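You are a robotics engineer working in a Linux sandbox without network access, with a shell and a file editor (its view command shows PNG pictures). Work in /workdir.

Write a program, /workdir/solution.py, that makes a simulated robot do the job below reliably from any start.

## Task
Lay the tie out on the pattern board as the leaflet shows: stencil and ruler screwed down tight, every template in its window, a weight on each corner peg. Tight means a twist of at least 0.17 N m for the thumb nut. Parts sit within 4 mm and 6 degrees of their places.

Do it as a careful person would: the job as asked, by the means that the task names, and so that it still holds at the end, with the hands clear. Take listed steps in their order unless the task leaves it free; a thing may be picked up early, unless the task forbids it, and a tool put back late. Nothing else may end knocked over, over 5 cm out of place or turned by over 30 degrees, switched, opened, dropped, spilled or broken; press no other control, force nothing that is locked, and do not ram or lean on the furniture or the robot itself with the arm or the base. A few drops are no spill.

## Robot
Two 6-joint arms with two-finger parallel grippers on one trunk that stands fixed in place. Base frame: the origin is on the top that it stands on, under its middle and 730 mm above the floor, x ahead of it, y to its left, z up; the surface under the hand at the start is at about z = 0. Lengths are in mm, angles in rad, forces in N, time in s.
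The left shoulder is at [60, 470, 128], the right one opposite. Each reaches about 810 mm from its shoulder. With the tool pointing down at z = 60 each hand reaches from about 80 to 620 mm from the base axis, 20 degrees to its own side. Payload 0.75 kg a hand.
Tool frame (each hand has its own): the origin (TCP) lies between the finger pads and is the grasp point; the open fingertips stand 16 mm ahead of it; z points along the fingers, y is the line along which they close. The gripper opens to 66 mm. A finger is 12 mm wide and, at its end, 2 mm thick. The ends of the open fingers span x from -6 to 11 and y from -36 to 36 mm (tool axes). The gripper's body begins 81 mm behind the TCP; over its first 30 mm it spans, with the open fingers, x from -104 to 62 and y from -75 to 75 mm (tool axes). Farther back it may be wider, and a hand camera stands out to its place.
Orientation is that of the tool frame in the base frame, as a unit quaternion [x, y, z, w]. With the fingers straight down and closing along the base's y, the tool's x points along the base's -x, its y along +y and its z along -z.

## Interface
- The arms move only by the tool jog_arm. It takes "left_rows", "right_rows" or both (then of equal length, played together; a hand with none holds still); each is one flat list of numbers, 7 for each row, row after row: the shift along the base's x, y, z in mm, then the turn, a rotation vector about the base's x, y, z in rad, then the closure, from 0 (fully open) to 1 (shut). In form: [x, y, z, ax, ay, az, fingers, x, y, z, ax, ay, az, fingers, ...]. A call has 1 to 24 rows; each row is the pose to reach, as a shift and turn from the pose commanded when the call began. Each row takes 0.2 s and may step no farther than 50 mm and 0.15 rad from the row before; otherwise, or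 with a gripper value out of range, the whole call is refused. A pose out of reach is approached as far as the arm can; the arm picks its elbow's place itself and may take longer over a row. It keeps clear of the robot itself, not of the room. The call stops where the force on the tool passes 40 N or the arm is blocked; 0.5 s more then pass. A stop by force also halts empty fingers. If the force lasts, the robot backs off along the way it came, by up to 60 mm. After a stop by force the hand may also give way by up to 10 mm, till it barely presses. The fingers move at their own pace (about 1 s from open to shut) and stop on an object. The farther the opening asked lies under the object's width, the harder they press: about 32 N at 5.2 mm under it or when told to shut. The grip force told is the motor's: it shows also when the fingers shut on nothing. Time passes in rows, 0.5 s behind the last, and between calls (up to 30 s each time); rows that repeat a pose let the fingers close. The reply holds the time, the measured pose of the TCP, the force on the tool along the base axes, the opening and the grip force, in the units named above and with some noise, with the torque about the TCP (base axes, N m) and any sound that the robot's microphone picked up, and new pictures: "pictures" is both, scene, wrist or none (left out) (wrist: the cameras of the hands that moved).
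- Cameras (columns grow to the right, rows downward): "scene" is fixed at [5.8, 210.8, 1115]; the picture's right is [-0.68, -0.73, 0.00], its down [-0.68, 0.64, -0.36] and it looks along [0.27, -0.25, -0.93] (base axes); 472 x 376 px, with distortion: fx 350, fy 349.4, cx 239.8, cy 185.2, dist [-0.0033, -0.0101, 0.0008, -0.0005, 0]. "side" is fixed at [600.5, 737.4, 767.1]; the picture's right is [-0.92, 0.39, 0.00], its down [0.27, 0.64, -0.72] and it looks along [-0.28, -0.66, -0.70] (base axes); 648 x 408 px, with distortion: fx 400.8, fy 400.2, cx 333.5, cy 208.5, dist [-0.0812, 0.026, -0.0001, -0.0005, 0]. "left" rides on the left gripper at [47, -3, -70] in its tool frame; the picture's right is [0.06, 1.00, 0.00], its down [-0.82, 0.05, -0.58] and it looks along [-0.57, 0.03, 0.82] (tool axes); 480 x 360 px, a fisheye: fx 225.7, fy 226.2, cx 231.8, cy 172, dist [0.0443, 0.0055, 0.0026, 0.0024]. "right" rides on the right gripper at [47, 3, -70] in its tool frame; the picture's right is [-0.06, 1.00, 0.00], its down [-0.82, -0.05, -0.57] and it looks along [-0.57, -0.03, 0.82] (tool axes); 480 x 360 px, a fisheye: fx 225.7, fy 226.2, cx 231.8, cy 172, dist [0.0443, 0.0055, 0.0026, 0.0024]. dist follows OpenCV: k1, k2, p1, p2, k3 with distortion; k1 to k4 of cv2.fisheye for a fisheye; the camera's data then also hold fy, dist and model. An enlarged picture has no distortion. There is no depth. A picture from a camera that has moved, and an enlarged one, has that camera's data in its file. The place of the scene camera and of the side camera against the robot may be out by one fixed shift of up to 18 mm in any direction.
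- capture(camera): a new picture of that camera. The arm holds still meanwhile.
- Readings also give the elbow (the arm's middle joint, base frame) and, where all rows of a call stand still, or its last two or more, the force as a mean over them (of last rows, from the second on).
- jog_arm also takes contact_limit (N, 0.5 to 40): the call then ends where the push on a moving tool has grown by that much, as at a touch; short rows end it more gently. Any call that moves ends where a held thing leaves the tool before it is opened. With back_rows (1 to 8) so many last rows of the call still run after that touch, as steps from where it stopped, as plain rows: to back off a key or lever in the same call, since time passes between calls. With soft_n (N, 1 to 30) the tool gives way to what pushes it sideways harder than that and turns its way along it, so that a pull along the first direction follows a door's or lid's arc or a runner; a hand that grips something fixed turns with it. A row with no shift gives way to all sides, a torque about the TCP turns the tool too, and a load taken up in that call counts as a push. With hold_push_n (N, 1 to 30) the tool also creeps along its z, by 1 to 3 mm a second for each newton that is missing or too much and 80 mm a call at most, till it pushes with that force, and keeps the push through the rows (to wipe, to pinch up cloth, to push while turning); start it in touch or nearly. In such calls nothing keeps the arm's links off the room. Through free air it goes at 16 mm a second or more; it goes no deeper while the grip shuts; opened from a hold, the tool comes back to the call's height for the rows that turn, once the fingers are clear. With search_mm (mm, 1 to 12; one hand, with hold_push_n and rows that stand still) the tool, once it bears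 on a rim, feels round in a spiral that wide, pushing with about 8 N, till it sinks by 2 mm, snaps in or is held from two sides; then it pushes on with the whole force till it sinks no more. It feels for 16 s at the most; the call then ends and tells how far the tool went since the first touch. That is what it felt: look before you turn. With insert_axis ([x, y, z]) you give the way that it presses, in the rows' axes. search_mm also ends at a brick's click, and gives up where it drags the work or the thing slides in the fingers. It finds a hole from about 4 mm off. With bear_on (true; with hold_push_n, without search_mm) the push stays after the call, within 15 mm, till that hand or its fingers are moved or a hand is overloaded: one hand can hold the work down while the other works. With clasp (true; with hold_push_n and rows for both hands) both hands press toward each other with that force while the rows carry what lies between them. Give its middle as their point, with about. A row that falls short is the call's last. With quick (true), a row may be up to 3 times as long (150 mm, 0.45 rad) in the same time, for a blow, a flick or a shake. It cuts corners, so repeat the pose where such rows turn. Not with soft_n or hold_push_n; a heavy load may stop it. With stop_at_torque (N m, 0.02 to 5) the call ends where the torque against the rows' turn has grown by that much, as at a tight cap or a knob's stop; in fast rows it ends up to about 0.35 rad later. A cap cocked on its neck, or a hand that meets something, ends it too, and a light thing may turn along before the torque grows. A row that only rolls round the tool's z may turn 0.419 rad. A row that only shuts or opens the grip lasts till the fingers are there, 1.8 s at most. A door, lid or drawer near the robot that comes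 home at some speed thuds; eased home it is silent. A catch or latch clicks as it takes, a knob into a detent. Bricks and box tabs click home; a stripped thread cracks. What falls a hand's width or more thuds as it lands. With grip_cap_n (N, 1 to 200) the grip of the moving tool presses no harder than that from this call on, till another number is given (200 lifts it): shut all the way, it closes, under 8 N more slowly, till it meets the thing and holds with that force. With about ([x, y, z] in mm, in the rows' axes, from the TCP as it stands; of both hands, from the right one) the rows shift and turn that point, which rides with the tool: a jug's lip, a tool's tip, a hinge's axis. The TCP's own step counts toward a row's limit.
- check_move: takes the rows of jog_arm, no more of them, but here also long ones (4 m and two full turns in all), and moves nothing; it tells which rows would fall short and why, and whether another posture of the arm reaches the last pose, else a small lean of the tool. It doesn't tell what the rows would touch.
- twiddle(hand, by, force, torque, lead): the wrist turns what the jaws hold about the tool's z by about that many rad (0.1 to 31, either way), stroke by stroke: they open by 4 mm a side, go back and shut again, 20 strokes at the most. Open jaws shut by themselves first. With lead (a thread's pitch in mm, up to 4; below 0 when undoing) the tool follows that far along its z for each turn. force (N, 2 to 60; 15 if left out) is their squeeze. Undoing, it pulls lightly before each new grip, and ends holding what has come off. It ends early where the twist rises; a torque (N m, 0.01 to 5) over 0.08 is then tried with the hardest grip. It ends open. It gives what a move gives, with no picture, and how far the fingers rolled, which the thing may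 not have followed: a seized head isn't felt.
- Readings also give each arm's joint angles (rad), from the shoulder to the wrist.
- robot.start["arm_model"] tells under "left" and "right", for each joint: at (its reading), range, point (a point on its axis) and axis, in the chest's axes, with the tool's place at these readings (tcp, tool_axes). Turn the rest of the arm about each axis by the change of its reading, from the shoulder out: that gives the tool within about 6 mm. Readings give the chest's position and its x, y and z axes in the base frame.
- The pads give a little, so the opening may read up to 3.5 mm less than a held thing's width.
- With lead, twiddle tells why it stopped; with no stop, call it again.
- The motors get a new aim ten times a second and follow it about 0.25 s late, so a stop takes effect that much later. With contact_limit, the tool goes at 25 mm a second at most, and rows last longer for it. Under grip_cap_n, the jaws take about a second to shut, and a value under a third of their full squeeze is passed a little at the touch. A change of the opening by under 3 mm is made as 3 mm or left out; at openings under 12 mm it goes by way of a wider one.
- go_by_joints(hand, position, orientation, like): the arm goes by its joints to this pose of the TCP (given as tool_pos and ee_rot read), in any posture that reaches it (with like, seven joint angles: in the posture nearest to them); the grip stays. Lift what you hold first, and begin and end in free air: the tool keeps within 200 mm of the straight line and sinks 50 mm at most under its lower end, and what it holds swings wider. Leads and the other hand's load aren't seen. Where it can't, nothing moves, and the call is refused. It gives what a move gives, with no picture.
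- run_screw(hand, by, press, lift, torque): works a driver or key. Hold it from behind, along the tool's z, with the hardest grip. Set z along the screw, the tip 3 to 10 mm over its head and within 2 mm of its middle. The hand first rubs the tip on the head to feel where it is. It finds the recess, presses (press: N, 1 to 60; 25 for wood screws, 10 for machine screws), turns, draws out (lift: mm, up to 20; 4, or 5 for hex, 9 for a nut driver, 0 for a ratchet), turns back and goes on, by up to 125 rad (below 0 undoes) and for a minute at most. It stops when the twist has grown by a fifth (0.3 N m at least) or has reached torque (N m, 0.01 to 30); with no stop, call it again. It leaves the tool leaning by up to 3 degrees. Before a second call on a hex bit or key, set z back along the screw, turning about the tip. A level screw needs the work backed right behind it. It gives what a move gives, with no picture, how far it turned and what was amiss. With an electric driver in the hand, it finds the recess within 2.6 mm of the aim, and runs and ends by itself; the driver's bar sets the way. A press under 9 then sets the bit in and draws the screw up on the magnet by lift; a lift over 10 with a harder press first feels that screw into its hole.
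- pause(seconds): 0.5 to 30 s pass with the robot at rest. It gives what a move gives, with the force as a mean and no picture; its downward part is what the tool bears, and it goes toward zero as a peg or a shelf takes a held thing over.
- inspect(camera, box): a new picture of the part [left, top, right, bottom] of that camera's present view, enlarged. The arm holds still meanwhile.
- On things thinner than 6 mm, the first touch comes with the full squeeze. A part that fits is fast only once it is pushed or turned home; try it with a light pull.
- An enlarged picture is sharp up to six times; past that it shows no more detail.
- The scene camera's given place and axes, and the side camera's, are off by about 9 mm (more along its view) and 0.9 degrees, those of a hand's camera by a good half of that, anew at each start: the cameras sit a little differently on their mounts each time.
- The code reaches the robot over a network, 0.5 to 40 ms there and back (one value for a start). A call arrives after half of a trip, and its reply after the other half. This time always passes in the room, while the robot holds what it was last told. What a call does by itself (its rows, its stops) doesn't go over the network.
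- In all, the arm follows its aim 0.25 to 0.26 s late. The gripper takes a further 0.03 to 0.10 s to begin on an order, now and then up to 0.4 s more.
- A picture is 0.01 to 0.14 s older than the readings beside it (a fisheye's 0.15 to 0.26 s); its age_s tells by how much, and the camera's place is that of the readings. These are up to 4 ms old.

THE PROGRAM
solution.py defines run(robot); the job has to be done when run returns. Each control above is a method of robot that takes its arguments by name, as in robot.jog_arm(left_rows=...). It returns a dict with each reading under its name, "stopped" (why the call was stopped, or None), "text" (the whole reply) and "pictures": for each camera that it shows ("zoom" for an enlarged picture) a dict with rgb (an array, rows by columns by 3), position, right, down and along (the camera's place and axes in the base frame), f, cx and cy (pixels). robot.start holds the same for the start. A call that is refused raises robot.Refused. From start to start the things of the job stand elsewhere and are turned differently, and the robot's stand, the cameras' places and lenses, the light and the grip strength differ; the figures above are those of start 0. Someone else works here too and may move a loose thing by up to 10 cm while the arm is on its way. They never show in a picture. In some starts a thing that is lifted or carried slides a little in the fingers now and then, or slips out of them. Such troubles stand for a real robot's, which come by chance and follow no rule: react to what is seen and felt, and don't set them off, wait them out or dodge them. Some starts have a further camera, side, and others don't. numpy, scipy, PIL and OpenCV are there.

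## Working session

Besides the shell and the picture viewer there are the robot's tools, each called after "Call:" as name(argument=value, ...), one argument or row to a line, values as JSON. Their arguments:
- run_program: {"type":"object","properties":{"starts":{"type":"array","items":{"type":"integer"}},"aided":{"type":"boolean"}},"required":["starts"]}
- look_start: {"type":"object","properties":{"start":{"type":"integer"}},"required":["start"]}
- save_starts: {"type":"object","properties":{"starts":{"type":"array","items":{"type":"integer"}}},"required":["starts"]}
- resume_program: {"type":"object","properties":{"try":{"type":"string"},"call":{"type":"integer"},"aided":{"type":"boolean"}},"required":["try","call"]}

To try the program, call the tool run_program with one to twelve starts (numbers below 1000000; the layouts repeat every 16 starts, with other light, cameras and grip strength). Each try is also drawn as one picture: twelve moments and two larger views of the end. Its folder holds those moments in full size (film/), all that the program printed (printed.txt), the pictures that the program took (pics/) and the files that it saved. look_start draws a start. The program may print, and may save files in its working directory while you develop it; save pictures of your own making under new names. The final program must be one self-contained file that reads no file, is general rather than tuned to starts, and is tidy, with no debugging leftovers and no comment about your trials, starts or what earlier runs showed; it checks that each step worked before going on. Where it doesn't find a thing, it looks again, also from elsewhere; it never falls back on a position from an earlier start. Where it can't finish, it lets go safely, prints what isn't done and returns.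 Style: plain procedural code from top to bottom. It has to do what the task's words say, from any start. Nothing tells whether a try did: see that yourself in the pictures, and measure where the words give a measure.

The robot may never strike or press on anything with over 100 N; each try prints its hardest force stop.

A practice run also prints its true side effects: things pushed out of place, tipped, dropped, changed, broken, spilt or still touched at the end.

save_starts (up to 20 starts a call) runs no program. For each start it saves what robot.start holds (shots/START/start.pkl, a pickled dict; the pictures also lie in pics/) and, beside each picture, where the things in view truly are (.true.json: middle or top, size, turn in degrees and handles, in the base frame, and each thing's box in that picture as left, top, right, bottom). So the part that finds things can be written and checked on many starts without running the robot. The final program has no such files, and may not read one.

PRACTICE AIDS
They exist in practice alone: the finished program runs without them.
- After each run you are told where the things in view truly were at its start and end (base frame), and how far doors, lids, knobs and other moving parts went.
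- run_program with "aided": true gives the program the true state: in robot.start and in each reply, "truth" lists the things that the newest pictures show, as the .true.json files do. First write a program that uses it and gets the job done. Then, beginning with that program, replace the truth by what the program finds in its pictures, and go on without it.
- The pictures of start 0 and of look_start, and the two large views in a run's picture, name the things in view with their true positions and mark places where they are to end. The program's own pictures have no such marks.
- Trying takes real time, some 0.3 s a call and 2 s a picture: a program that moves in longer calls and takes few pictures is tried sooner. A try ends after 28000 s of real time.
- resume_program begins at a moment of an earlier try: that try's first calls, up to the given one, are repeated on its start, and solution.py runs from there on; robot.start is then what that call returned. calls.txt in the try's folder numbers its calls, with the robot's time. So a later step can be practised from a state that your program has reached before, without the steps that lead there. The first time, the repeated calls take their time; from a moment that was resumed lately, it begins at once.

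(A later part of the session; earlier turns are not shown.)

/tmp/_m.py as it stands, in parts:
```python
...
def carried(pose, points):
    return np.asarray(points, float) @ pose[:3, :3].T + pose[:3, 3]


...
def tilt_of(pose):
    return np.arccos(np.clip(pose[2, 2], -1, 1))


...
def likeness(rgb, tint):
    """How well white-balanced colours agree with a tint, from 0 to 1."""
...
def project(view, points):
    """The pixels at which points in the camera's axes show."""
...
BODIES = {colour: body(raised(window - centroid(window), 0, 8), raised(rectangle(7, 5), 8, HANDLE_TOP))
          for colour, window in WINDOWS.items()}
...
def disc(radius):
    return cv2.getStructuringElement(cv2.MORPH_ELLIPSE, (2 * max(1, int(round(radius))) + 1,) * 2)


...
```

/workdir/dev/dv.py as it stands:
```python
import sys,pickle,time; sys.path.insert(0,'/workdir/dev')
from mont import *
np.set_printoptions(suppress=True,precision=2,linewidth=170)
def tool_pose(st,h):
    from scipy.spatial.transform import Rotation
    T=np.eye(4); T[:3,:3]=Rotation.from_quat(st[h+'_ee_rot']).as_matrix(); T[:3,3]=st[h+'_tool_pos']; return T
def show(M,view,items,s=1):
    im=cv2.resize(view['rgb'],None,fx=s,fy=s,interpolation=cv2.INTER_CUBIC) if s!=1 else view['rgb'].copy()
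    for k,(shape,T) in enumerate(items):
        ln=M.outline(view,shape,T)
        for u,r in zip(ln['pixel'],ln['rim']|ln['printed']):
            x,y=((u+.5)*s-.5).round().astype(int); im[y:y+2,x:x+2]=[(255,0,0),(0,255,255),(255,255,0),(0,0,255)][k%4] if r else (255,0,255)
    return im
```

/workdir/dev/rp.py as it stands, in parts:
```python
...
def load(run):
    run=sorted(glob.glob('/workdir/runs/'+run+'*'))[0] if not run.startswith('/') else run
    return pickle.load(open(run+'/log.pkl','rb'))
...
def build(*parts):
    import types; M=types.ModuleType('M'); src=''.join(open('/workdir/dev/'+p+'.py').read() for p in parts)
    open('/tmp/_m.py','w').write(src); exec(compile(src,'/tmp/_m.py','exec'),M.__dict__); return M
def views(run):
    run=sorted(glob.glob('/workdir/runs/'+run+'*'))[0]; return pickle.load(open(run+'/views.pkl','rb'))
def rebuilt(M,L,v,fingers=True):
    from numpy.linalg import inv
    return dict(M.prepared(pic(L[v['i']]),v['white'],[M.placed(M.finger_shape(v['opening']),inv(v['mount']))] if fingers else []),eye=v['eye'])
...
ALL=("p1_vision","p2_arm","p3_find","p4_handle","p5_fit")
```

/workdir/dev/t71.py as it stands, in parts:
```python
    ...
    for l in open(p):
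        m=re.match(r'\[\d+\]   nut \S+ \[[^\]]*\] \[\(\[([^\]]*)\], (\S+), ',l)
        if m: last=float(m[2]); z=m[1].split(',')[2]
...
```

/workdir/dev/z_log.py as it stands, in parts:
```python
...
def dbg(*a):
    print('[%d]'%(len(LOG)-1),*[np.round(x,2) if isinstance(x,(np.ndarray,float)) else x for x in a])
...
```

```bash
cd /workdir; cat dev/rp.py dev/t86.py dev/e22.py dev/z_log.py dev/st.py
```

```text
import sys,pickle,time,glob; sys.path.insert(0,'/workdir/dev'); sys.path.insert(0,'/workdir')
from dv import *
def load(run):
    run=sorted(glob.glob('/workdir/runs/'+run+'*'))[0] if not run.startswith('/') else run
    return pickle.load(open(run+'/log.pkl','rb'))
def reply(e):
    r=dict(e['r']); r['pictures']={c:dict(p,rgb=cv2.imdecode(p['rgb'],1)) for c,p in r['pictures'].items()}; return r
def pic(e): return list(reply(e)['pictures'].values())[0]
class End(BaseException): pass
class Replay:
    replay=1
    class Refused(Exception): pass
    def __init__(s,L,stop=None): s.L=L; s.i=0; s.stop=stop or len(L); s.start=reply(L[0])
    def __getattr__(s,name):
        def f(**kw):
            s.i+=1
            if s.i>=min(s.stop+1,len(s.L)) or s.L[s.i]['name']!=name: print('replay ends at',s.i,name); raise End()
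            if s.L[s.i]['r'] is None: raise s.Refused(s.L[s.i]['tag'])
            return reply(s.L[s.i])
        return f
def build(*parts):
    import types; M=types.ModuleType('M'); src=''.join(open('/workdir/dev/'+p+'.py').read() for p in parts)
    open('/tmp/_m.py','w').write(src); exec(compile(src,'/tmp/_m.py','exec'),M.__dict__); return M
def views(run):
    run=sorted(glob.glob('/workdir/runs/'+run+'*'))[0]; return pickle.load(open(run+'/views.pkl','rb'))
def rebuilt(M,L,v,fingers=True):
    from numpy.linalg import inv
    return dict(M.prepared(pic(L[v['i']]),v['white'],[M.placed(M.finger_shape(v['opening']),inv(v['mount']))] if fingers else []),eye=v['eye'])
def sheet(M,run,lo,hi,path='/workdir/v/a1.png',cols=4,size=None,pick=None):
    L=load(run); ims=[];lab=[]
    for v in views(run):
        if (lo<=v['i']<=hi) if pick is None else v['i'] in pick:
            w=rebuilt(M,L,v); best={}
            for f in v['fits']:
                if f[0] and (f[0][0] not in best or f[4]>best[f[0][0]][4]): best[f[0][0]]=f
            ims.append(show(M,w,[(M.SHAPES[k],f[2]) for k,f in best.items()])); lab.append('%d %s'%(v['i'],' '.join('%s %.2f'%(k,f[3]) for k,f in best.items())))
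    mont(ims,path,cols,size,lab)
ALL=("p1_vision","p2_arm","p3_find","p4_handle","p5_fit")
from rp import *
from numpy.linalg import inv,norm
import re
np.set_printoptions(suppress=True,precision=2,linewidth=200)
M=build(*ALL)
ims=[];lab=[]
for run,lo,hi in (('040_start46',0,9999),('036_start42',730,830)):
    L=load(run); V={v['i']:v for v in views(run)}; last={}
    for line in open('/workdir/runs/'+run+'/dbg.txt'):
        m=re.match(r'\[(\d+)\] (spot|locate) (\w+) (.*)',line)
        if not m or m[3] not in M.WINDOWS or not lo<=int(m[1])<=hi: continue
        i,kind=int(m[1]),m[3]; vec=[np.array(x.split(),float) for x in re.findall(r'\[([^\]]*)\]',m[4])]
        place=vec[0] if m[2]=='spot' else vec[0]-vec[1]+[0,0,5]
        w=rebuilt(M,L,V[i]); f=M.recognise(w,kind,place,[last[kind]] if m[2]=='locate' and kind in last else [])
        if M.convincing(f): last[kind]=f['pose']
        if M.tilt_of(f['pose'])>0.1 or f['share']<0.75: print(i,m[2],kind,'%.2f %d %.2f'%(f['share'],f['count'],f['merit']),f['pose'][:3,3],'tilt %.0f'%np.degrees(M.tilt_of(f['pose'])))
        if i in (181,258,264,326,426,523,539,621): ims.append(show(M,w,[(M.SHAPES[kind],inv(w['eye'])@f['pose'])])); lab.append(str(i))
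mont(ims[:8],'/workdir/v/a1.png',4,None,lab)
L=load('040_start46')
for i in range(258,266):
    r=L[i]['r']
    if 'left_tool_pos' in r: print(i,L[i]['name'],len(L[i]['kw'].get('left_rows',[]))//7,np.array(r['left_tool_pos']),np.array(r['left_joint angles']),[l for l in r['text'].split('\n') if 'reach' in l])

def review(job): pass
def run(robot):
    job=restore(robot,'036_start42/cp_p9')
    for a in job.arms: guess_command(a); a.closure=0.0
    part=job.parts[9]
    seek(job,job.arms[0],part)
    for _ in range(6):
        if not part.done: advance(job,part)
    for arm in job.arms: withdraw(job,arm)
    print([p.kind for p in job.parts if not p.done])


# ---- dev harness
import pickle as _pk, traceback as _tb
LOG=[]; TRUTH={}; TAG=['']
class Proxy:
    def __init__(s,robot):
        s._r=robot; s.Refused=robot.Refused; s.start=robot.start; s._rec('start',{},robot.start)
    def _rec(s,name,kw,r):
        q=dict(r); q['pictures']={c:dict(p,rgb=cv2.imencode('.png',p['rgb'],[cv2.IMWRITE_PNG_COMPRESSION,1])[1]) for c,p in (r.get('pictures') or {}).items()} if not type(s._r).__name__=='Replay' else {}
        LOG.append(dict(name=name,kw=kw,r=q,tag=TAG[0]))
        if r.get('truth'): TRUTH['now']=r['truth']
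        if r.get('stopped') and 'as much as was asked' not in r['stopped']: print('  [%d] STOPPED'%(len(LOG)-1),r['stopped'][:150])
        for l in r['text'].split('\n'):
            if name=='jog_arm' and ('reach' in l or 'short' in l or 'sound' in l or 'heard' in l): print('  [%d]'%(len(LOG)-1),l[:200])
    def __getattr__(s,name):
        def f(**kw):
            try: r=getattr(s._r,name)(**kw)
            except s._r.Refused as e:
                LOG.append(dict(name=name,kw=kw,r=None,tag=str(e))); print('REFUSED',name,e); raise
            s._rec(name,kw,r); return r
        return f
def dbg(*a):
    print('[%d]'%(len(LOG)-1),*[np.round(x,2) if isinstance(x,(np.ndarray,float)) else x for x in a])
def checkpoint(name,job):
    rs=[(o,o.robot) for o in job.arms+[job]]
    for o,r in rs: o.robot=None
    _pk.dump((len(LOG)-1+BASE[0],job),open('cp_%s.pkl'%name,'wb')); print('checkpoint',name,len(LOG)-1+BASE[0])
    for o,r in rs: o.robot=r
BASE=[0]
def restore(robot,path):
    import glob
    n,job=_pk.load(open(sorted(glob.glob('/workdir/runs/'+path+'.pkl'))[-1],'rb')); BASE[0]=n; job.robot=robot
    for a in job.arms:
        a.robot=robot; p=a.pose; note(a,robot.start); print('restored',a.hand,np.round(np.abs(p-a.pose).max(),2))
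    return job
VIEWS=[]
_look=look
def look(arm,*a,**k):
    v=_look(arm,*a,**k); VIEWS.append(dict(i=len(LOG)-1,tag=TAG[0],hand=arm.hand,eye=v['eye'],mount=arm.mount,opening=arm.opening,white=arm.white,pose=arm.pose,fits=[])); v['log']=VIEWS[-1]; return v
_fit=fit
def fit(view,shape,pose,*a,**k):
    f=_fit(view,shape,pose,*a,**k)
    if 'log' in view: view['log']['fits'].append(([n for n in SHAPES if SHAPES[n]['point'] is shape['point']],pose,f['pose'],f['share'],f['merit'],f['count'])); view['log']['blockers']=[dict(hulls=b['hulls'],plates=[(p[0],None,p[2]) for p in b['plates']]) for b in view['blockers']]
    return f
_run=run
def run(robot):
    np.set_printoptions(suppress=True,precision=2,linewidth=200)
    import sys; out=sys.stdout; sys.stdout=open('dbg.txt','w',buffering=1)
    try: _run(Proxy(robot))
    except Exception: print(_tb.format_exc())
    sys.stdout.close(); sys.stdout=out; print(open('dbg.txt').read().split('\n')[-2])
    if not type(robot).__name__=='Replay': _pk.dump(LOG,open('log.pkl','wb')); _pk.dump(VIEWS,open('views.pkl','wb'))

def truth_of(job,part):
    NAME={'red':'knot','blue':'upper','yellow':'middle','purple':'lower','orange':'tip','teal':'collar','pink':'collar'}
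    g=(job.board@part.goal)[:3,3]
    t=sorted([t for t in TRUTH.get('now',[]) if NAME.get(part.kind,part.kind) in t['name']],key=lambda t:norm(np.array(t['centre'])-g))
    return 'TRUE z %.0f tilt %.0f'%(t[0]['centre'][2],t[0]['tilt']) if t else ''
import sys,glob,re
for d in sorted(glob.glob('/workdir/runs/%s*'%sys.argv[1]),key=lambda s:int(s.split('start')[-1])):
    t=open(d+'/dbg.txt').read(); out=[]; cur=None
    for l in t.split('\n'):
        m=re.match(r'\[(\d+)\] (INSTALL|STAND UP|DROPPED|tap|locate|verify|stroke) (\S+)',l)
        if not m: continue
        if m[2]=='INSTALL': cur=[m[3][:3]+('>' if 'True' in l else ''),0]; out.append(cur)
        elif m[2]=='tap': cur[1]+=1
        elif m[2] in('STAND UP','DROPPED'): out.append([m[2][:5],0])
    print(d.split('/')[-1],' '.join(a+(str(b) if b else '') for a,b in out),'| strokes',t.count('] stroke'),'|',t.strip().split('\n')[-1][:60])
```

```bash
cd /workdir; sed -n 330,551p dev/p1_vision.py
```

```text
def ramp(value, middle, width):
    return np.clip(0.5 + (value - middle) / width, 0, 1)


def likeness(rgb, tint):
    """How well white-balanced colours agree with a tint, from 0 to 1."""
    level = rgb.mean(-1)
    if tint == 'dark':
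        return 1 - ramp(level, 85, 70)
    logs = np.log(np.maximum(rgb, 0) + 8)
    a, b = logs[..., 0] - logs[..., 1], logs[..., 2] - logs[..., 1]
    strength = np.hypot(a, b)
    if tint in ('pale', 'steel', 'ink'):
        return (1 - ramp(strength, 0.19, 0.1)) * ramp(level, 105 if tint == 'pale' else 75, 70)
    hue, tolerance, least, most = TINTS[tint]
    off = np.abs(wrapped(np.arctan2(b, a) - np.radians(hue)))
    return ((1 - ramp(np.degrees(off), tolerance, 0.6 * tolerance)) * ramp(strength, least, 0.5 * least)
            * (1 - ramp(strength, most, 0.3 * most)) * ramp(level, 14, 12))


def white_of(rgb):
    """The colour cast of a picture, from its bright and nearly neutral pixels."""
    logs = np.log(cv2.blur(rgb, (3, 3))[::3, ::3].reshape(-1, 3) + 8.0)
    cast = (logs - logs[:, 1:2])[(logs[:, 1] > 4.8) & (logs.max(1) < 5.52)]
    cast = cast[np.abs(cast - [0.08, 0, -0.06]).max(1) < 0.16]
    return np.exp(np.median(cast, 0) if len(cast) > 50 else [0.08, 0, -0.06]).astype(np.float32)


def read_pose(picture):
    return frame(picture['position'], squared([picture['right'], picture['down'], picture['along']]))


def prepared(picture, white, blockers=()):
    """A picture ready for fitting. The blockers are shapes in the camera's axes that may hide what is looked for."""
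    image = cv2.GaussianBlur(picture['rgb'].astype(np.float32) / white, (0, 0), 0.7)
    return dict(picture, image=image, blockers=list(blockers), maps={})


def project(view, points):
    """The pixels at which points in the camera's axes show."""
    x, y, z = points[..., 0], points[..., 1], points[..., 2]
    if view.get('model') == 'fisheye':
        k, r = view['dist'], np.hypot(x, y) + 1e-9
        angle = np.arctan2(r, z)
        square = np.minimum(angle ** 2, 2.5)
        scale = angle * (1 + square * (k[0] + square * (k[1] + square * (k[2] + square * k[3])))) / r
    else:
        scale = 1 / np.maximum(z, 1e-3)
        if view.get('model') == 'radial':
            square = np.minimum((x * x + y * y) * scale ** 2, 2.0)
            scale = scale * (1 + square * (view['dist'][0] + square * view['dist'][1]))
    return np.stack([view['f'] * x * scale + view['cx'], view.get('fy', view['f']) * y * scale + view['cy']], -1)


def inside(view, pixels, margin=5):
    rows, columns = view['image'].shape[:2]
    x, y = pixels[..., 0], pixels[..., 1]
    within = (x > margin) & (x < columns - 1 - margin) & (y > margin) & (y < rows - 1 - margin)
    if view.get('model') == 'fisheye':
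        within &= np.hypot(x - view['cx'], y - view['cy']) < 1.08 * view['f'] - margin
    return within


def sampled(image, pixels):
    pixels = np.clip(pixels, -9, 4000).astype(np.float32)
    return cv2.remap(image, pixels[..., 0], pixels[..., 1], cv2.INTER_LINEAR)


def outline(view, shape, pose, most=700):
    """The edge samples that the camera can see of a shape at this pose (in the camera's axes)."""
    eye = inv(pose)[:3, 3]
    back = unit(eye - shape['point'])
    front, other = (shape['face'] * back).sum(1), (shape['other'] * back).sum(1)
    rim = (front > 0) != (other > 0)
    slant = np.where(rim, np.maximum(front, other), np.minimum(front, other))
    glossy = np.isin(shape['tint'], ['brass', *WINDOWS])
    keep = rim | (shape['kind'] != SMOOTH) & (slant > np.where(glossy, 0, 0.17))
    keep &= inside(view, project(view, carried(pose, shape['point'])))
    part, back, rim, mirror = only(shape, keep), back[keep], rim[keep], (glossy * (1 - ramp(slant, 0.5, 0.3)))[keep]
    between = unit(part['face'] + part['other'])
    across = unit(np.cross(part['along'], back))
    across *= np.where((across * between).sum(1, keepdims=True) < 0, -1, 1)
    points = part['point'] + part['radius'][:, None] * np.where(rim[:, None], across, between)
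    seen = carried(pose, points)
    free = ~crossed(shape, eye, points + 0.3 * back, part['body'])
    for blocker in view['blockers']:
        free &= ~crossed(blocker, np.zeros(3), seen * 0.995)
    chosen = np.flatnonzero(free)
    chosen = chosen[np.linspace(0, len(chosen) - 1, min(most, len(chosen))).astype(int)]
    seen, pixels = seen[chosen], project(view, seen[chosen])
    tangent = unit(project(view, seen + 0.05 * part['along'][chosen] @ pose[:3, :3].T) - pixels)
    normal = np.c_[tangent[:, 1], -tangent[:, 0]]
    beside = project(view, seen + 0.05 * across[chosen] @ pose[:3, :3].T) - pixels
    normal *= np.where((normal * beside).sum(1, keepdims=True) < 0, -1, 1)
    return {'point': seen, 'pixel': pixels, 'normal': normal, 'tint': part['tint'][chosen], 'rim': rim[chosen],
            'mirror': mirror[chosen], 'printed': part['kind'][chosen] == PRINTED,
            'handle': (part['body'][chosen] == 1) & np.isin(part['tint'][chosen], list(WINDOWS))}


def edge_candidates(view, line, reach):
    """For each sample, the places along its normal where the picture has an edge, and how well each suits it."""
    steps = np.arange(-reach - 4, reach + 4.1, 1.0)
    tangent = np.c_[-line['normal'][:, 1], line['normal'][:, 0]]
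    track = line['pixel'][:, None] + steps[:, None] * line['normal'][:, None]
    rgb = sum(sampled(view['image'], track + shift * tangent[:, None]) for shift in (-1.2, 0, 1.2)) / 3
    level = rgb[..., :2].mean(-1)

    def at(values, shift):
        return values[:, 3 + shift:values.shape[1] - 3 + shift]

    ridge = (at(level, -2) + at(level, 2)) / 2 - at(level, 0)
    power = np.where(line['printed'][:, None], ridge, norm(at(rgb, 1) - at(rgb, -1), axis=-1))
    suits = np.zeros_like(power)
    for tint in np.unique(line['tint']):
        rows = line['tint'] == tint
        like, tone = likeness(rgb[rows], tint), level[rows]
        within, beyond = np.maximum(at(like, -2), at(like, -3)), np.minimum(at(like, 2), at(like, 3))
        lighter = ramp(at(tone, -2) - at(tone, 2), 0, 8)
        if tint == 'ink':
            dip = np.minimum(at(tone, -3), at(tone, 3)) - at(tone, 0)
            suits[rows] = np.minimum(at(like, -3), at(like, 3)) * ramp(dip, 2, 3)
        elif tint == 'dark':
            suits[rows] = within * (1 - lighter)
        elif tint == 'pale':
            suits[rows] = within * (0.3 + 0.7 * lighter)
        elif tint == 'steel':
            suits[rows] = np.maximum(within, beyond)
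        elif tint == 'brass':
            suits[rows] = np.maximum(within, beyond) - 0.5 * np.minimum(within, beyond)
        else:
            mirror = line['mirror'][rows, None]
            as_rim = (within + 0.6 * mirror * (1 - within)) * (1 - 0.85 * beyond)
            as_crease = within * (0.4 * beyond + 0.8 * mirror * (1 - beyond))
            suits[rows] = np.where(line['rim'][rows, None], as_rim, as_crease)
    left, middle, right = power[:, :-2], power[:, 1:-1], power[:, 2:]
    peak = (middle > left) & (middle >= right) & (middle > 2)
    offsets = steps[4:-4] + np.clip(0.5 * (left - right) / np.minimum(left - 2 * middle + right, -1e-6), -1, 1)
    enough = np.where(line['printed'][:, None], 5.0, 16.0)
    return offsets, peak * suits[:, 1:-1] * middle ** 2 / (middle ** 2 + enough ** 2) * inside(view, track[:, 4:-4], 3)


def fit(view, shape, pose, spread, reach=8, start=None):
    """Fits a shape to a picture, from an expected pose in the camera's axes and its covariance.

    Gives the pose, what the picture tells of it (an information matrix), the share of the outline that is matched,
    and the number of matched samples.
    """
    prior, firmness = pose, inv(spread)
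    pose = pose if start is None else start
    result = dict(NO_FIT, pose=pose)
    for span in [r for r in (40, 24, 14, 8) if r < reach * 0.8] * (reach > 8) + [5, 4][reach < 6:] + [3]:
        span = reach if result['count'] == 0 else span
        line = outline(view, shape, pose)
        if len(line['point']) < 8:
            return dict(NO_FIT, pose=pose)
        offsets, merit = edge_candidates(view, line, span)
        slope = np.stack([((project(view, line['point'] + 0.02 * e) - line['pixel']) * line['normal']).sum(1) / 0.02
                          for e in np.eye(3)], -1)
        slope = np.c_[slope, np.cross(line['point'], slope)]
        strayed, step, rows = twist_of(pose @ inv(prior)), np.zeros(6), np.arange(len(slope))
        grain = max(1.0, 0.2 * view['f'] / norm(line['point'], axis=1).mean())
        worth = min(1.0, 60 / len(rows)) / (0.5 * grain) ** 2
        for width in np.geomspace(max(span * 0.6, grain), max(span * 0.15, 0.7 * grain), 6):
            pull = merit * np.exp(-0.5 * ((offsets - (slope @ step)[:, None]) / width) ** 2)
            best = pull.argmax(1)
            weight = pull[rows, best]
            told = worth * (slope.T * weight) @ slope
            drawn = worth * slope.T @ (weight * offsets[rows, best])
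            step = np.linalg.solve(told + firmness, drawn - firmness @ strayed)
        pose = screw(step) @ pose
        matched = (merit * (np.abs(offsets - (slope @ step)[:, None]) < 1.5 * grain)).max(1) > 0.3
        telling = (line['rim'] | line['printed'] | np.isin(line['tint'], ('brass', 'steel'))) & ~line['handle']
        result = {'pose': pose, 'told': told, 'count': max(1, int(matched.sum())),
                  'share': matched[telling].sum() / max(8, telling.sum()), 'merit': weight.mean()}
    return result


def tint_map(view, tint, blur):
    """Slopes of a picture's likeness to a tint; for ink, the closeness of a thin dark line."""
    if (tint, 0) not in view['maps']:
        like = likeness(view['image'], tint)
        if tint == 'ink':
            level = view['image'][..., :2].mean(-1)
            dip = cv2.morphologyEx(level, cv2.MORPH_BLACKHAT, np.ones((5, 5)))
            like = ramp(dip, 12, 14) * cv2.erode(cv2.dilate(like, np.ones((5, 5))), np.ones((9, 9)))
        view['maps'][tint, 0] = like.astype(np.float32)
    if blur and (tint, blur) not in view['maps']:
        soft = cv2.GaussianBlur(view['maps'][tint, 0], (0, 0), blur) * blur
        view['maps'][tint, blur] = soft if tint == 'ink' else np.dstack(np.gradient(soft)[::-1]) * 2.5
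    return view['maps'][tint, blur]


def agreement(view, line, motions, blur):
    """How well an outline lies on the picture's edges after each of many motions."""
    pixels = project(view, line['point'] @ motions[:, :3, :3].transpose(0, 2, 1) + motions[:, None, :3, 3])
    total = np.zeros(len(motions))
    for tint in np.unique(line['tint']):
        rows = (line['tint'] == tint) & (line['rim'] | (tint == 'ink'))
        if rows.any():
            values = sampled(tint_map(view, tint, blur), pixels[:, rows])
            total += (np.minimum(values, 0.6) if tint == 'ink' else -(values * line['normal'][rows]).sum(-1)).sum(1)
    return total


def search(view, shape, pose, spread, tries=3):
    """Like fit, for a pose that may be far off: tries many poses and narrows them down before fitting."""
    random = np.random.default_rng(0)
    line = outline(view, shape, pose, 160)
    if len(line['point']) < 8:
        return dict(NO_FIT, pose=pose)
    root = np.linalg.cholesky(spread + 1e-12 * np.eye(6))
    kept = np.zeros((1, 6))
    for count, scale, blur in ((6000, 1.2, 7), (2500, 0.35, 4), (2000, 0.15, 2)):
        trial = kept[random.integers(len(kept), size=count)] + scale * random.normal(size=(count, 6))
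        motions = screw(trial @ root.T)
        score = agreement(view, line, motions, blur) - 0.002 * len(line['point']) * (trial ** 2).sum(1)
        order = np.argsort(-score)[:40]
        kept = trial[order]
    fits = [fit(view, shape, pose, spread, 8, motions[i] @ pose) for i in order[[0, 4, 15, 30][:tries]]]
    return max(fits, key=lambda found: found['share'] * np.sqrt(found['count']))
```

```bash
cd /workdir; grep -n "spot\|checkpoint" runs/041_start60/dbg.txt | head -60; echo; grep -n "locate\|STOPPED\|STAND\|INSTALL\|closed\|at grip" runs/041_start60/dbg.txt | sed -n 1,80p | cut -c1-170
```

```text
2:[96] spot ruler [233.78  24.14  14.  ] 0.31 137 0.29 0.09 [234.08   4.87  17.29]
3:[96] spot stencil [457.44 290.29  14.  ] 0.89 329 0.58 0.16 [494.47 318.48   9.12]
4:[97] spot weight [234.8  187.18  14.  ] 0.86 102 0.66 0.28 [233.75 189.35  16.29]
5:[101] spot weight [546.96 331.2   14.  ] 0.04 5 0.02 13.17 [544.77 334.21  12.21]
6:[105] spot nut [159.66 306.11  14.  ] 0.95 76 0.52 0.28 [159.49 307.03   0.79]
7:[105] spot ruler [235.97   8.32  14.  ] 0.24 165 0.18 0.35 [233.97   1.78  17.12]
8:[110] spot blue [ 471.45 -249.89   14.  ] 0.94 143 0.27 0.62 [ 471.11 -248.85    9.83]
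9:[111] spot orange [ 406.1  -431.31   14.  ] 1.0 165 0.29 0.57 [ 405.72 -430.7     9.64]
10:[112] spot pink [ 475.03 -325.53   14.  ] 1.0 124 0.34 0.55 [ 474.6  -324.23   10.29]
11:[113] spot purple [ 310.78 -248.11   14.  ] 1.0 153 0.36 0.45 [ 310.19 -247.59   10.21]
12:[113] spot ruler [232.38 -23.99  14.  ] 0.24 111 0.22 0.13 [233.57   2.07  17.33]
13:[114] spot teal [ 404.48 -318.26   14.  ] 0.87 137 0.3 0.57 [ 403.44 -317.79    9.67]
14:[115] spot weight [ 239.22 -269.65   14.  ] 0.95 61 0.8 0.12 [ 227.94 -271.97   18.26]
15:[116] spot weight [ 229.8  -178.99   14.  ] 0.7 93 0.64 0.32 [ 228.8  -182.16   16.19]
16:[117] spot weight [ 303.28 -389.19   14.  ] 0.08 11 0.04 0.04 [ 280.64 -407.76   17.  ]
17:[118] spot yellow [ 308.69 -396.11   14.  ] 1.0 161 0.39 0.86 [ 308.19 -395.97    9.86]
18:[122] spot nut [ 324.86 -404.96   14.  ] 0.6 84 0.57 55.14 [ 328.14 -404.75    7.3 ]
19:[123] spot red [ 490.3  -446.13   14.  ] 0.99 168 0.38 18.54 [ 490.46 -445.68    8.32]
20:[124] spot weight [ 489.58 -444.97   14.  ] 0.11 12 0.05 32.53 [ 504.31 -418.36   21.52]
21:[127] spot ruler [225.9 -11.   14. ] 0.22 132 0.17 0.3 [230.93  -4.54  17.14]
22:[128] spot weight [ 231.12 -355.97   14.  ] 0.67 61 0.53 1.36 [ 231.5  -365.66    9.8 ]
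23:[132] spot ruler [233.34  -0.9   14.  ] 0.7 268 0.36 0.17 [233.23   3.55  17.22]
24:checkpoint p0 132
43:checkpoint p1 170
60:checkpoint p2 197
130:checkpoint p3 351
135:[371] spot nut [ 361.13 -319.96   14.  ] 0.62 88 0.53 98.51 [ 354.74 -328.64   12.39]

25:[132] INSTALL stencil left 0.88 False 32 0.0
26:[136] locate stencil 0.65 223 0.5 [493.57 318.96   7.39] [-0.9   0.48 -1.73] 0.17
27:[140] at grip [1.31 0.34 0.07 0.62]
28:[141] closed 31.6 [1.24 0.57 0.14 0.55]
44:[170] INSTALL ruler left 0.01 False 45 0.0
45:[174] locate ruler 0.94 349 0.82 [232.61   2.59  17.38] [-0.63 -0.96  0.16] 0.13
46:[176] at grip [0.53 0.03 0.01 0.36]
47:[177] closed 44.3 [0.19 0.27 0.01 0.24]
61:[198] INSTALL nut left 0.04 False 24.7 0.0
62:[202] locate nut 0.92 74 0.35 [158.85 307.58   0.31] [-0.64  0.55 -0.48] 0.17
63:[204] at grip [0.82 0.39 0.12 0.14]
64:[205] closed 23.8 [0.81 0.66 0.15 0.31]
100:  [287] STOPPED stopped in row 3 (left hand): the torque grew by the amount asked; the commanded pose is now the measured one
122:  [339] STOPPED stopped in row 9 (left hand): the torque grew by the amount asked; the commanded pose is now the measured one
126:  [346] STOPPED stopped in row 11 (left hand): the torque grew by the amount asked; the commanded pose is now the measured one
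131:[351] STAND UP nut right 7.66 55.14 25.78 [[ 0.87 -0.   -0.49  4.06]
134:[358] locate nut 0.0 1 0.0 [ 310.84 -419.08    0.  ] [-17.3  -14.33  -7.3 ] 0.0
136:[371] STAND UP nut right 11.32 98.51 25.78 [[ 0.3  -0.   -0.95 12.26]
139:[375] locate nut 0.6 84 0.57 [ 363.92 -320.03   12.63] [9.18 8.61 0.23] 85.11
140:[375] STAND UP nut right 10.3 85.11 37.24 [[ 0.67 -0.   -0.74  8.16]
143:[380] locate nut 0.57 80 0.38 [ 362.82 -318.19   12.39] [-1.11  1.84 -0.24] 95.52
144:[380] STAND UP nut right 11.82 95.52 37.24 [[ 0.53 -0.   -0.85 10.11]
147:[382] locate nut 0.59 82 0.37 [ 365.5  -318.97   12.55] [ 2.68 -0.78  0.16] 95.51
148:  [387] STOPPED stopped in row 2 (right hand): the force on the tool passed its limit at 41 N (the readings are from after the stop); the commanded pose is now the me
149:[387] at grip [5.24 9.96 1.09 1.1 ]
150:[387] closed 43.7 [5.24 9.96 1.09 1.1 ]
151:[389] STAND UP nut right 12.66 95.51 37.24 [[ 0.53 -0.   -0.85 10.11]
154:[395] locate nut 0.6 83 0.38 [ 369.83 -314.92   21.62] [4.34 4.05 9.07] 96.8
155:[403] at grip [1.87 3.13 0.08 0.61]
156:[404] closed 0.0 [10.13  0.7   1.21  0.6 ]
157:[406] STAND UP nut right 13.47 96.8 37.24 [[-0.51  0.   -0.86 13.47]
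160:[412] locate nut 0.63 88 0.46 [ 360.05 -314.17   15.29] [-9.78  0.75 -6.33] 63.29
161:[412] STAND UP nut right 6.52 63.29 25.78 [[ 0.79 -0.   -0.61  5.94]
164:[417] locate nut 0.6 84 0.57 [ 367.8  -307.31   12.64] [ 7.75  6.86 -2.65] 84.79
165:[417] STAND UP nut right 11.35 84.79 25.78 [[-0.51  0.   -0.86 13.43]
168:[422] locate nut 0.6 84 0.51 [ 367.8  -308.62   19.85] [-0.   -1.31  7.21] 122.23
169:[422] STAND UP nut right 16.61 122.23 25.78 [[ 0.11  0.   -0.99 13.36]
172:[424] locate nut 0.6 84 0.56 [ 363.02 -311.58    7.2 ] [ -4.78  -2.96 -12.65] 62.65
173:[424] STAND UP nut right 6.89 62.65 25.78 [[ 0.8 -0.  -0.6  5.8]
176:[429] locate nut 0.6 84 0.56 [ 367.42 -306.07   21.53] [ 4.4   5.51 14.33] 83.2
177:[429] STAND UP nut right 10.76 83.2 37.24 [[-0.7   0.   -0.72 12.08]
180:[433] locate nut 0.6 84 0.52 [ 359.17 -316.23   16.58] [ -8.24 -10.16  -4.94] 58.99
181:[433] STAND UP nut right 5.87 58.99 25.78 [[ 0.84 -0.   -0.55  4.96]
184:[437] locate nut 0.59 83 0.56 [ 367.56 -307.48   12.57] [ 8.38  8.75 -4.02] 86.1
185:[437] STAND UP nut right 11.52 86.1 25.78 [[-0.5   0.   -0.87 13.52]
188:[442] locate nut 0.6 84 0.55 [ 363.09 -311.88    7.34] [-4.47 -4.41 -5.22] 62.87
189:[442] STAND UP nut right 6.91 62.87 25.78 [[ 0.8  -0.   -0.6   5.85]
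192:[447] locate nut 0.6 83 0.54 [ 358.62 -313.16   21.52] [-4.47 -1.28 14.18] 88.92
```

```bash
cd /workdir/dev; cat > t88.py <<'EOF'
from rp import *
from numpy.linalg import inv,norm
import re
np.set_printoptions(suppress=True,precision=2,linewidth=200)
M=build(*ALL)
def spill(view,pose,tint):
    pts=M.project(view,M.carried(inv(view['eye'])@pose,np.vstack([c for c,_ in M.BODIES['nut']])))
    mask=np.zeros(view['image'].shape[:2],np.uint8)
    cv2.fillConvexPoly(mask,cv2.convexHull(pts.astype(np.int32)),1)
    s=view['f']/norm((view['eye']-pose)[:3,3])
    ring=cv2.dilate(mask,M.disc(6*s))>cv2.dilate(mask,M.disc(2*s))
    like=M.likeness(view['image'],tint)
    return like[ring].mean(),like[mask>0].mean()
rows=[]
for d in sorted(glob.glob('/workdir/runs/0[234]*')):
    if not any(d.split('/')[-1].startswith(p) for p in ('028','031','036','041')): continue
    try: L=load(d); V={v['i']:v for v in pickle.load(open(d+'/views.pkl','rb'))}
    except Exception as e: continue
    for line in open(d+'/dbg.txt'):
        m=re.match(r'\[(\d+)\] (spot|locate) nut (.*)',line)
        if not m: continue
        i=int(m[1]); vec=[np.array(x.split(),float) for x in re.findall(r'\[([^\]]*)\]',m[3])]
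        nums=[float(x) for x in re.sub(r'\[[^\]]*\]','',m[3]).split()]
        share=nums[0]; at=vec[1] if m[2]=='spot' else vec[0]
        if share<0.5 or i not in V: continue
        v=V[i]; fs=[f for f in v['fits'] if f[0] and 'nut' in f[0][0]]
        if not fs: continue
        f=min(fs,key=lambda f:norm((v['eye']@f[2])[:3,3]-at))
        w=rebuilt(M,L,v); pose=v['eye']@f[2]
        rows.append((d.split('/')[-1],i,share,np.degrees(M.tilt_of(pose)),*spill(w,pose,'brass'),*spill(w,pose,'yellow')))
pickle.dump(rows,open('/tmp/spill.pkl','wb'))
rows.sort(key=lambda r:-r[6])
print(len(rows))
for r in rows[:45]: print(r[0],r[1],'share %.2f tilt %.0f brass ring %.2f in %.2f yellow ring %.2f in %.2f'%r[2:])
EOF
timeout 550 python3 t88.py
```

```text
325
041_start60 380 share 0.57 tilt 96 brass ring 0.41 in 1.00 yellow ring 0.42 in 1.00
041_start60 371 share 0.62 tilt 99 brass ring 0.39 in 0.93 yellow ring 0.39 in 0.94
041_start60 412 share 0.63 tilt 63 brass ring 0.36 in 0.91 yellow ring 0.37 in 0.94
041_start60 122 share 0.60 tilt 55 brass ring 0.37 in 0.87 yellow ring 0.37 in 0.89
041_start60 433 share 0.60 tilt 59 brass ring 0.36 in 0.92 yellow ring 0.36 in 0.94
041_start60 429 share 0.60 tilt 83 brass ring 0.35 in 0.93 yellow ring 0.35 in 0.93
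041_start60 447 share 0.60 tilt 89 brass ring 0.35 in 0.94 yellow ring 0.35 in 0.94
041_start60 437 share 0.59 tilt 86 brass ring 0.35 in 0.93 yellow ring 0.35 in 0.93
041_start60 382 share 0.59 tilt 96 brass ring 0.35 in 0.94 yellow ring 0.35 in 0.94
041_start60 424 share 0.60 tilt 63 brass ring 0.34 in 0.93 yellow ring 0.35 in 0.94
041_start60 417 share 0.60 tilt 85 brass ring 0.35 in 0.93 yellow ring 0.35 in 0.93
041_start60 375 share 0.60 tilt 85 brass ring 0.35 in 0.93 yellow ring 0.35 in 0.93
041_start60 442 share 0.60 tilt 63 brass ring 0.34 in 0.93 yellow ring 0.34 in 0.94
041_start60 422 share 0.60 tilt 122 brass ring 0.33 in 0.94 yellow ring 0.34 in 0.95
041_start60 395 share 0.60 tilt 97 brass ring 0.34 in 0.92 yellow ring 0.34 in 0.92
031_start29 128 share 0.51 tilt 49 brass ring 0.10 in 0.48 yellow ring 0.10 in 0.49
036_start46 490 share 1.00 tilt 0 brass ring 0.00 in 0.93 yellow ring 0.00 in 0.91
028_start15 104 share 1.00 tilt 0 brass ring 0.00 in 0.92 yellow ring 0.00 in 0.90
028_start15 105 share 0.97 tilt 0 brass ring 0.00 in 0.93 yellow ring 0.00 in 0.92
028_start15 187 share 0.94 tilt 0 brass ring 0.00 in 0.93 yellow ring 0.00 in 0.90
028_start15 306 share 1.00 tilt 0 brass ring 0.00 in 0.89 yellow ring 0.00 in 0.89
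028_start15 329 share 0.94 tilt 0 brass ring 0.00 in 0.93 yellow ring 0.00 in 0.88
028_start16 104 share 0.99 tilt 0 brass ring 0.00 in 0.97 yellow ring 0.00 in 0.91
028_start16 105 share 0.98 tilt 0 brass ring 0.00 in 0.91 yellow ring 0.00 in 0.90
028_start16 190 share 1.00 tilt 0 brass ring 0.00 in 0.92 yellow ring 0.00 in 0.92
028_start16 303 share 1.00 tilt 0 brass ring 0.00 in 0.89 yellow ring 0.00 in 0.89
028_start16 326 share 0.96 tilt 0 brass ring 0.00 in 0.93 yellow ring 0.00 in 0.86
028_start18 104 share 1.00 tilt 0 brass ring 0.00 in 0.95 yellow ring 0.00 in 0.88
028_start18 105 share 0.90 tilt 54 brass ring 0.00 in 0.94 yellow ring 0.00 in 0.92
028_start18 202 share 0.81 tilt 54 brass ring 0.00 in 0.96 yellow ring 0.00 in 0.93
028_start18 219 share 1.00 tilt 0 brass ring 0.00 in 0.90 yellow ring 0.00 in 0.91
028_start18 224 share 1.00 tilt 0 brass ring 0.00 in 0.83 yellow ring 0.00 in 0.84
028_start18 326 share 0.94 tilt 0 brass ring 0.00 in 0.91 yellow ring 0.00 in 0.89
028_start18 348 share 0.88 tilt 0 brass ring 0.00 in 0.95 yellow ring 0.00 in 0.90
028_start19 104 share 0.94 tilt 0 brass ring 0.00 in 0.94 yellow ring 0.00 in 0.94
028_start19 105 share 0.78 tilt 0 brass ring 0.00 in 0.92 yellow ring 0.00 in 0.85
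028_start19 224 share 0.88 tilt 0 brass ring 0.00 in 0.95 yellow ring 0.00 in 0.88
028_start19 314 share 0.95 tilt 0 brass ring 0.00 in 0.95 yellow ring 0.00 in 0.88
028_start19 340 share 0.89 tilt 0 brass ring 0.00 in 0.94 yellow ring 0.00 in 0.86
028_start20 97 share 1.00 tilt 1 brass ring 0.00 in 0.88 yellow ring 0.00 in 0.89
028_start20 108 share 0.94 tilt 0 brass ring 0.00 in 0.92 yellow ring 0.00 in 0.91
028_start20 199 share 1.00 tilt 0 brass ring 0.00 in 0.85 yellow ring 0.00 in 0.85
028_start20 302 share 0.82 tilt 0 brass ring 0.00 in 0.92 yellow ring 0.00 in 0.90
028_start20 327 share 0.88 tilt 0 brass ring 0.00 in 0.92 yellow ring 0.00 in 0.86
028_start21 104 share 0.94 tilt 0 brass ring 0.00 in 0.93 yellow ring 0.00 in 0.93
```

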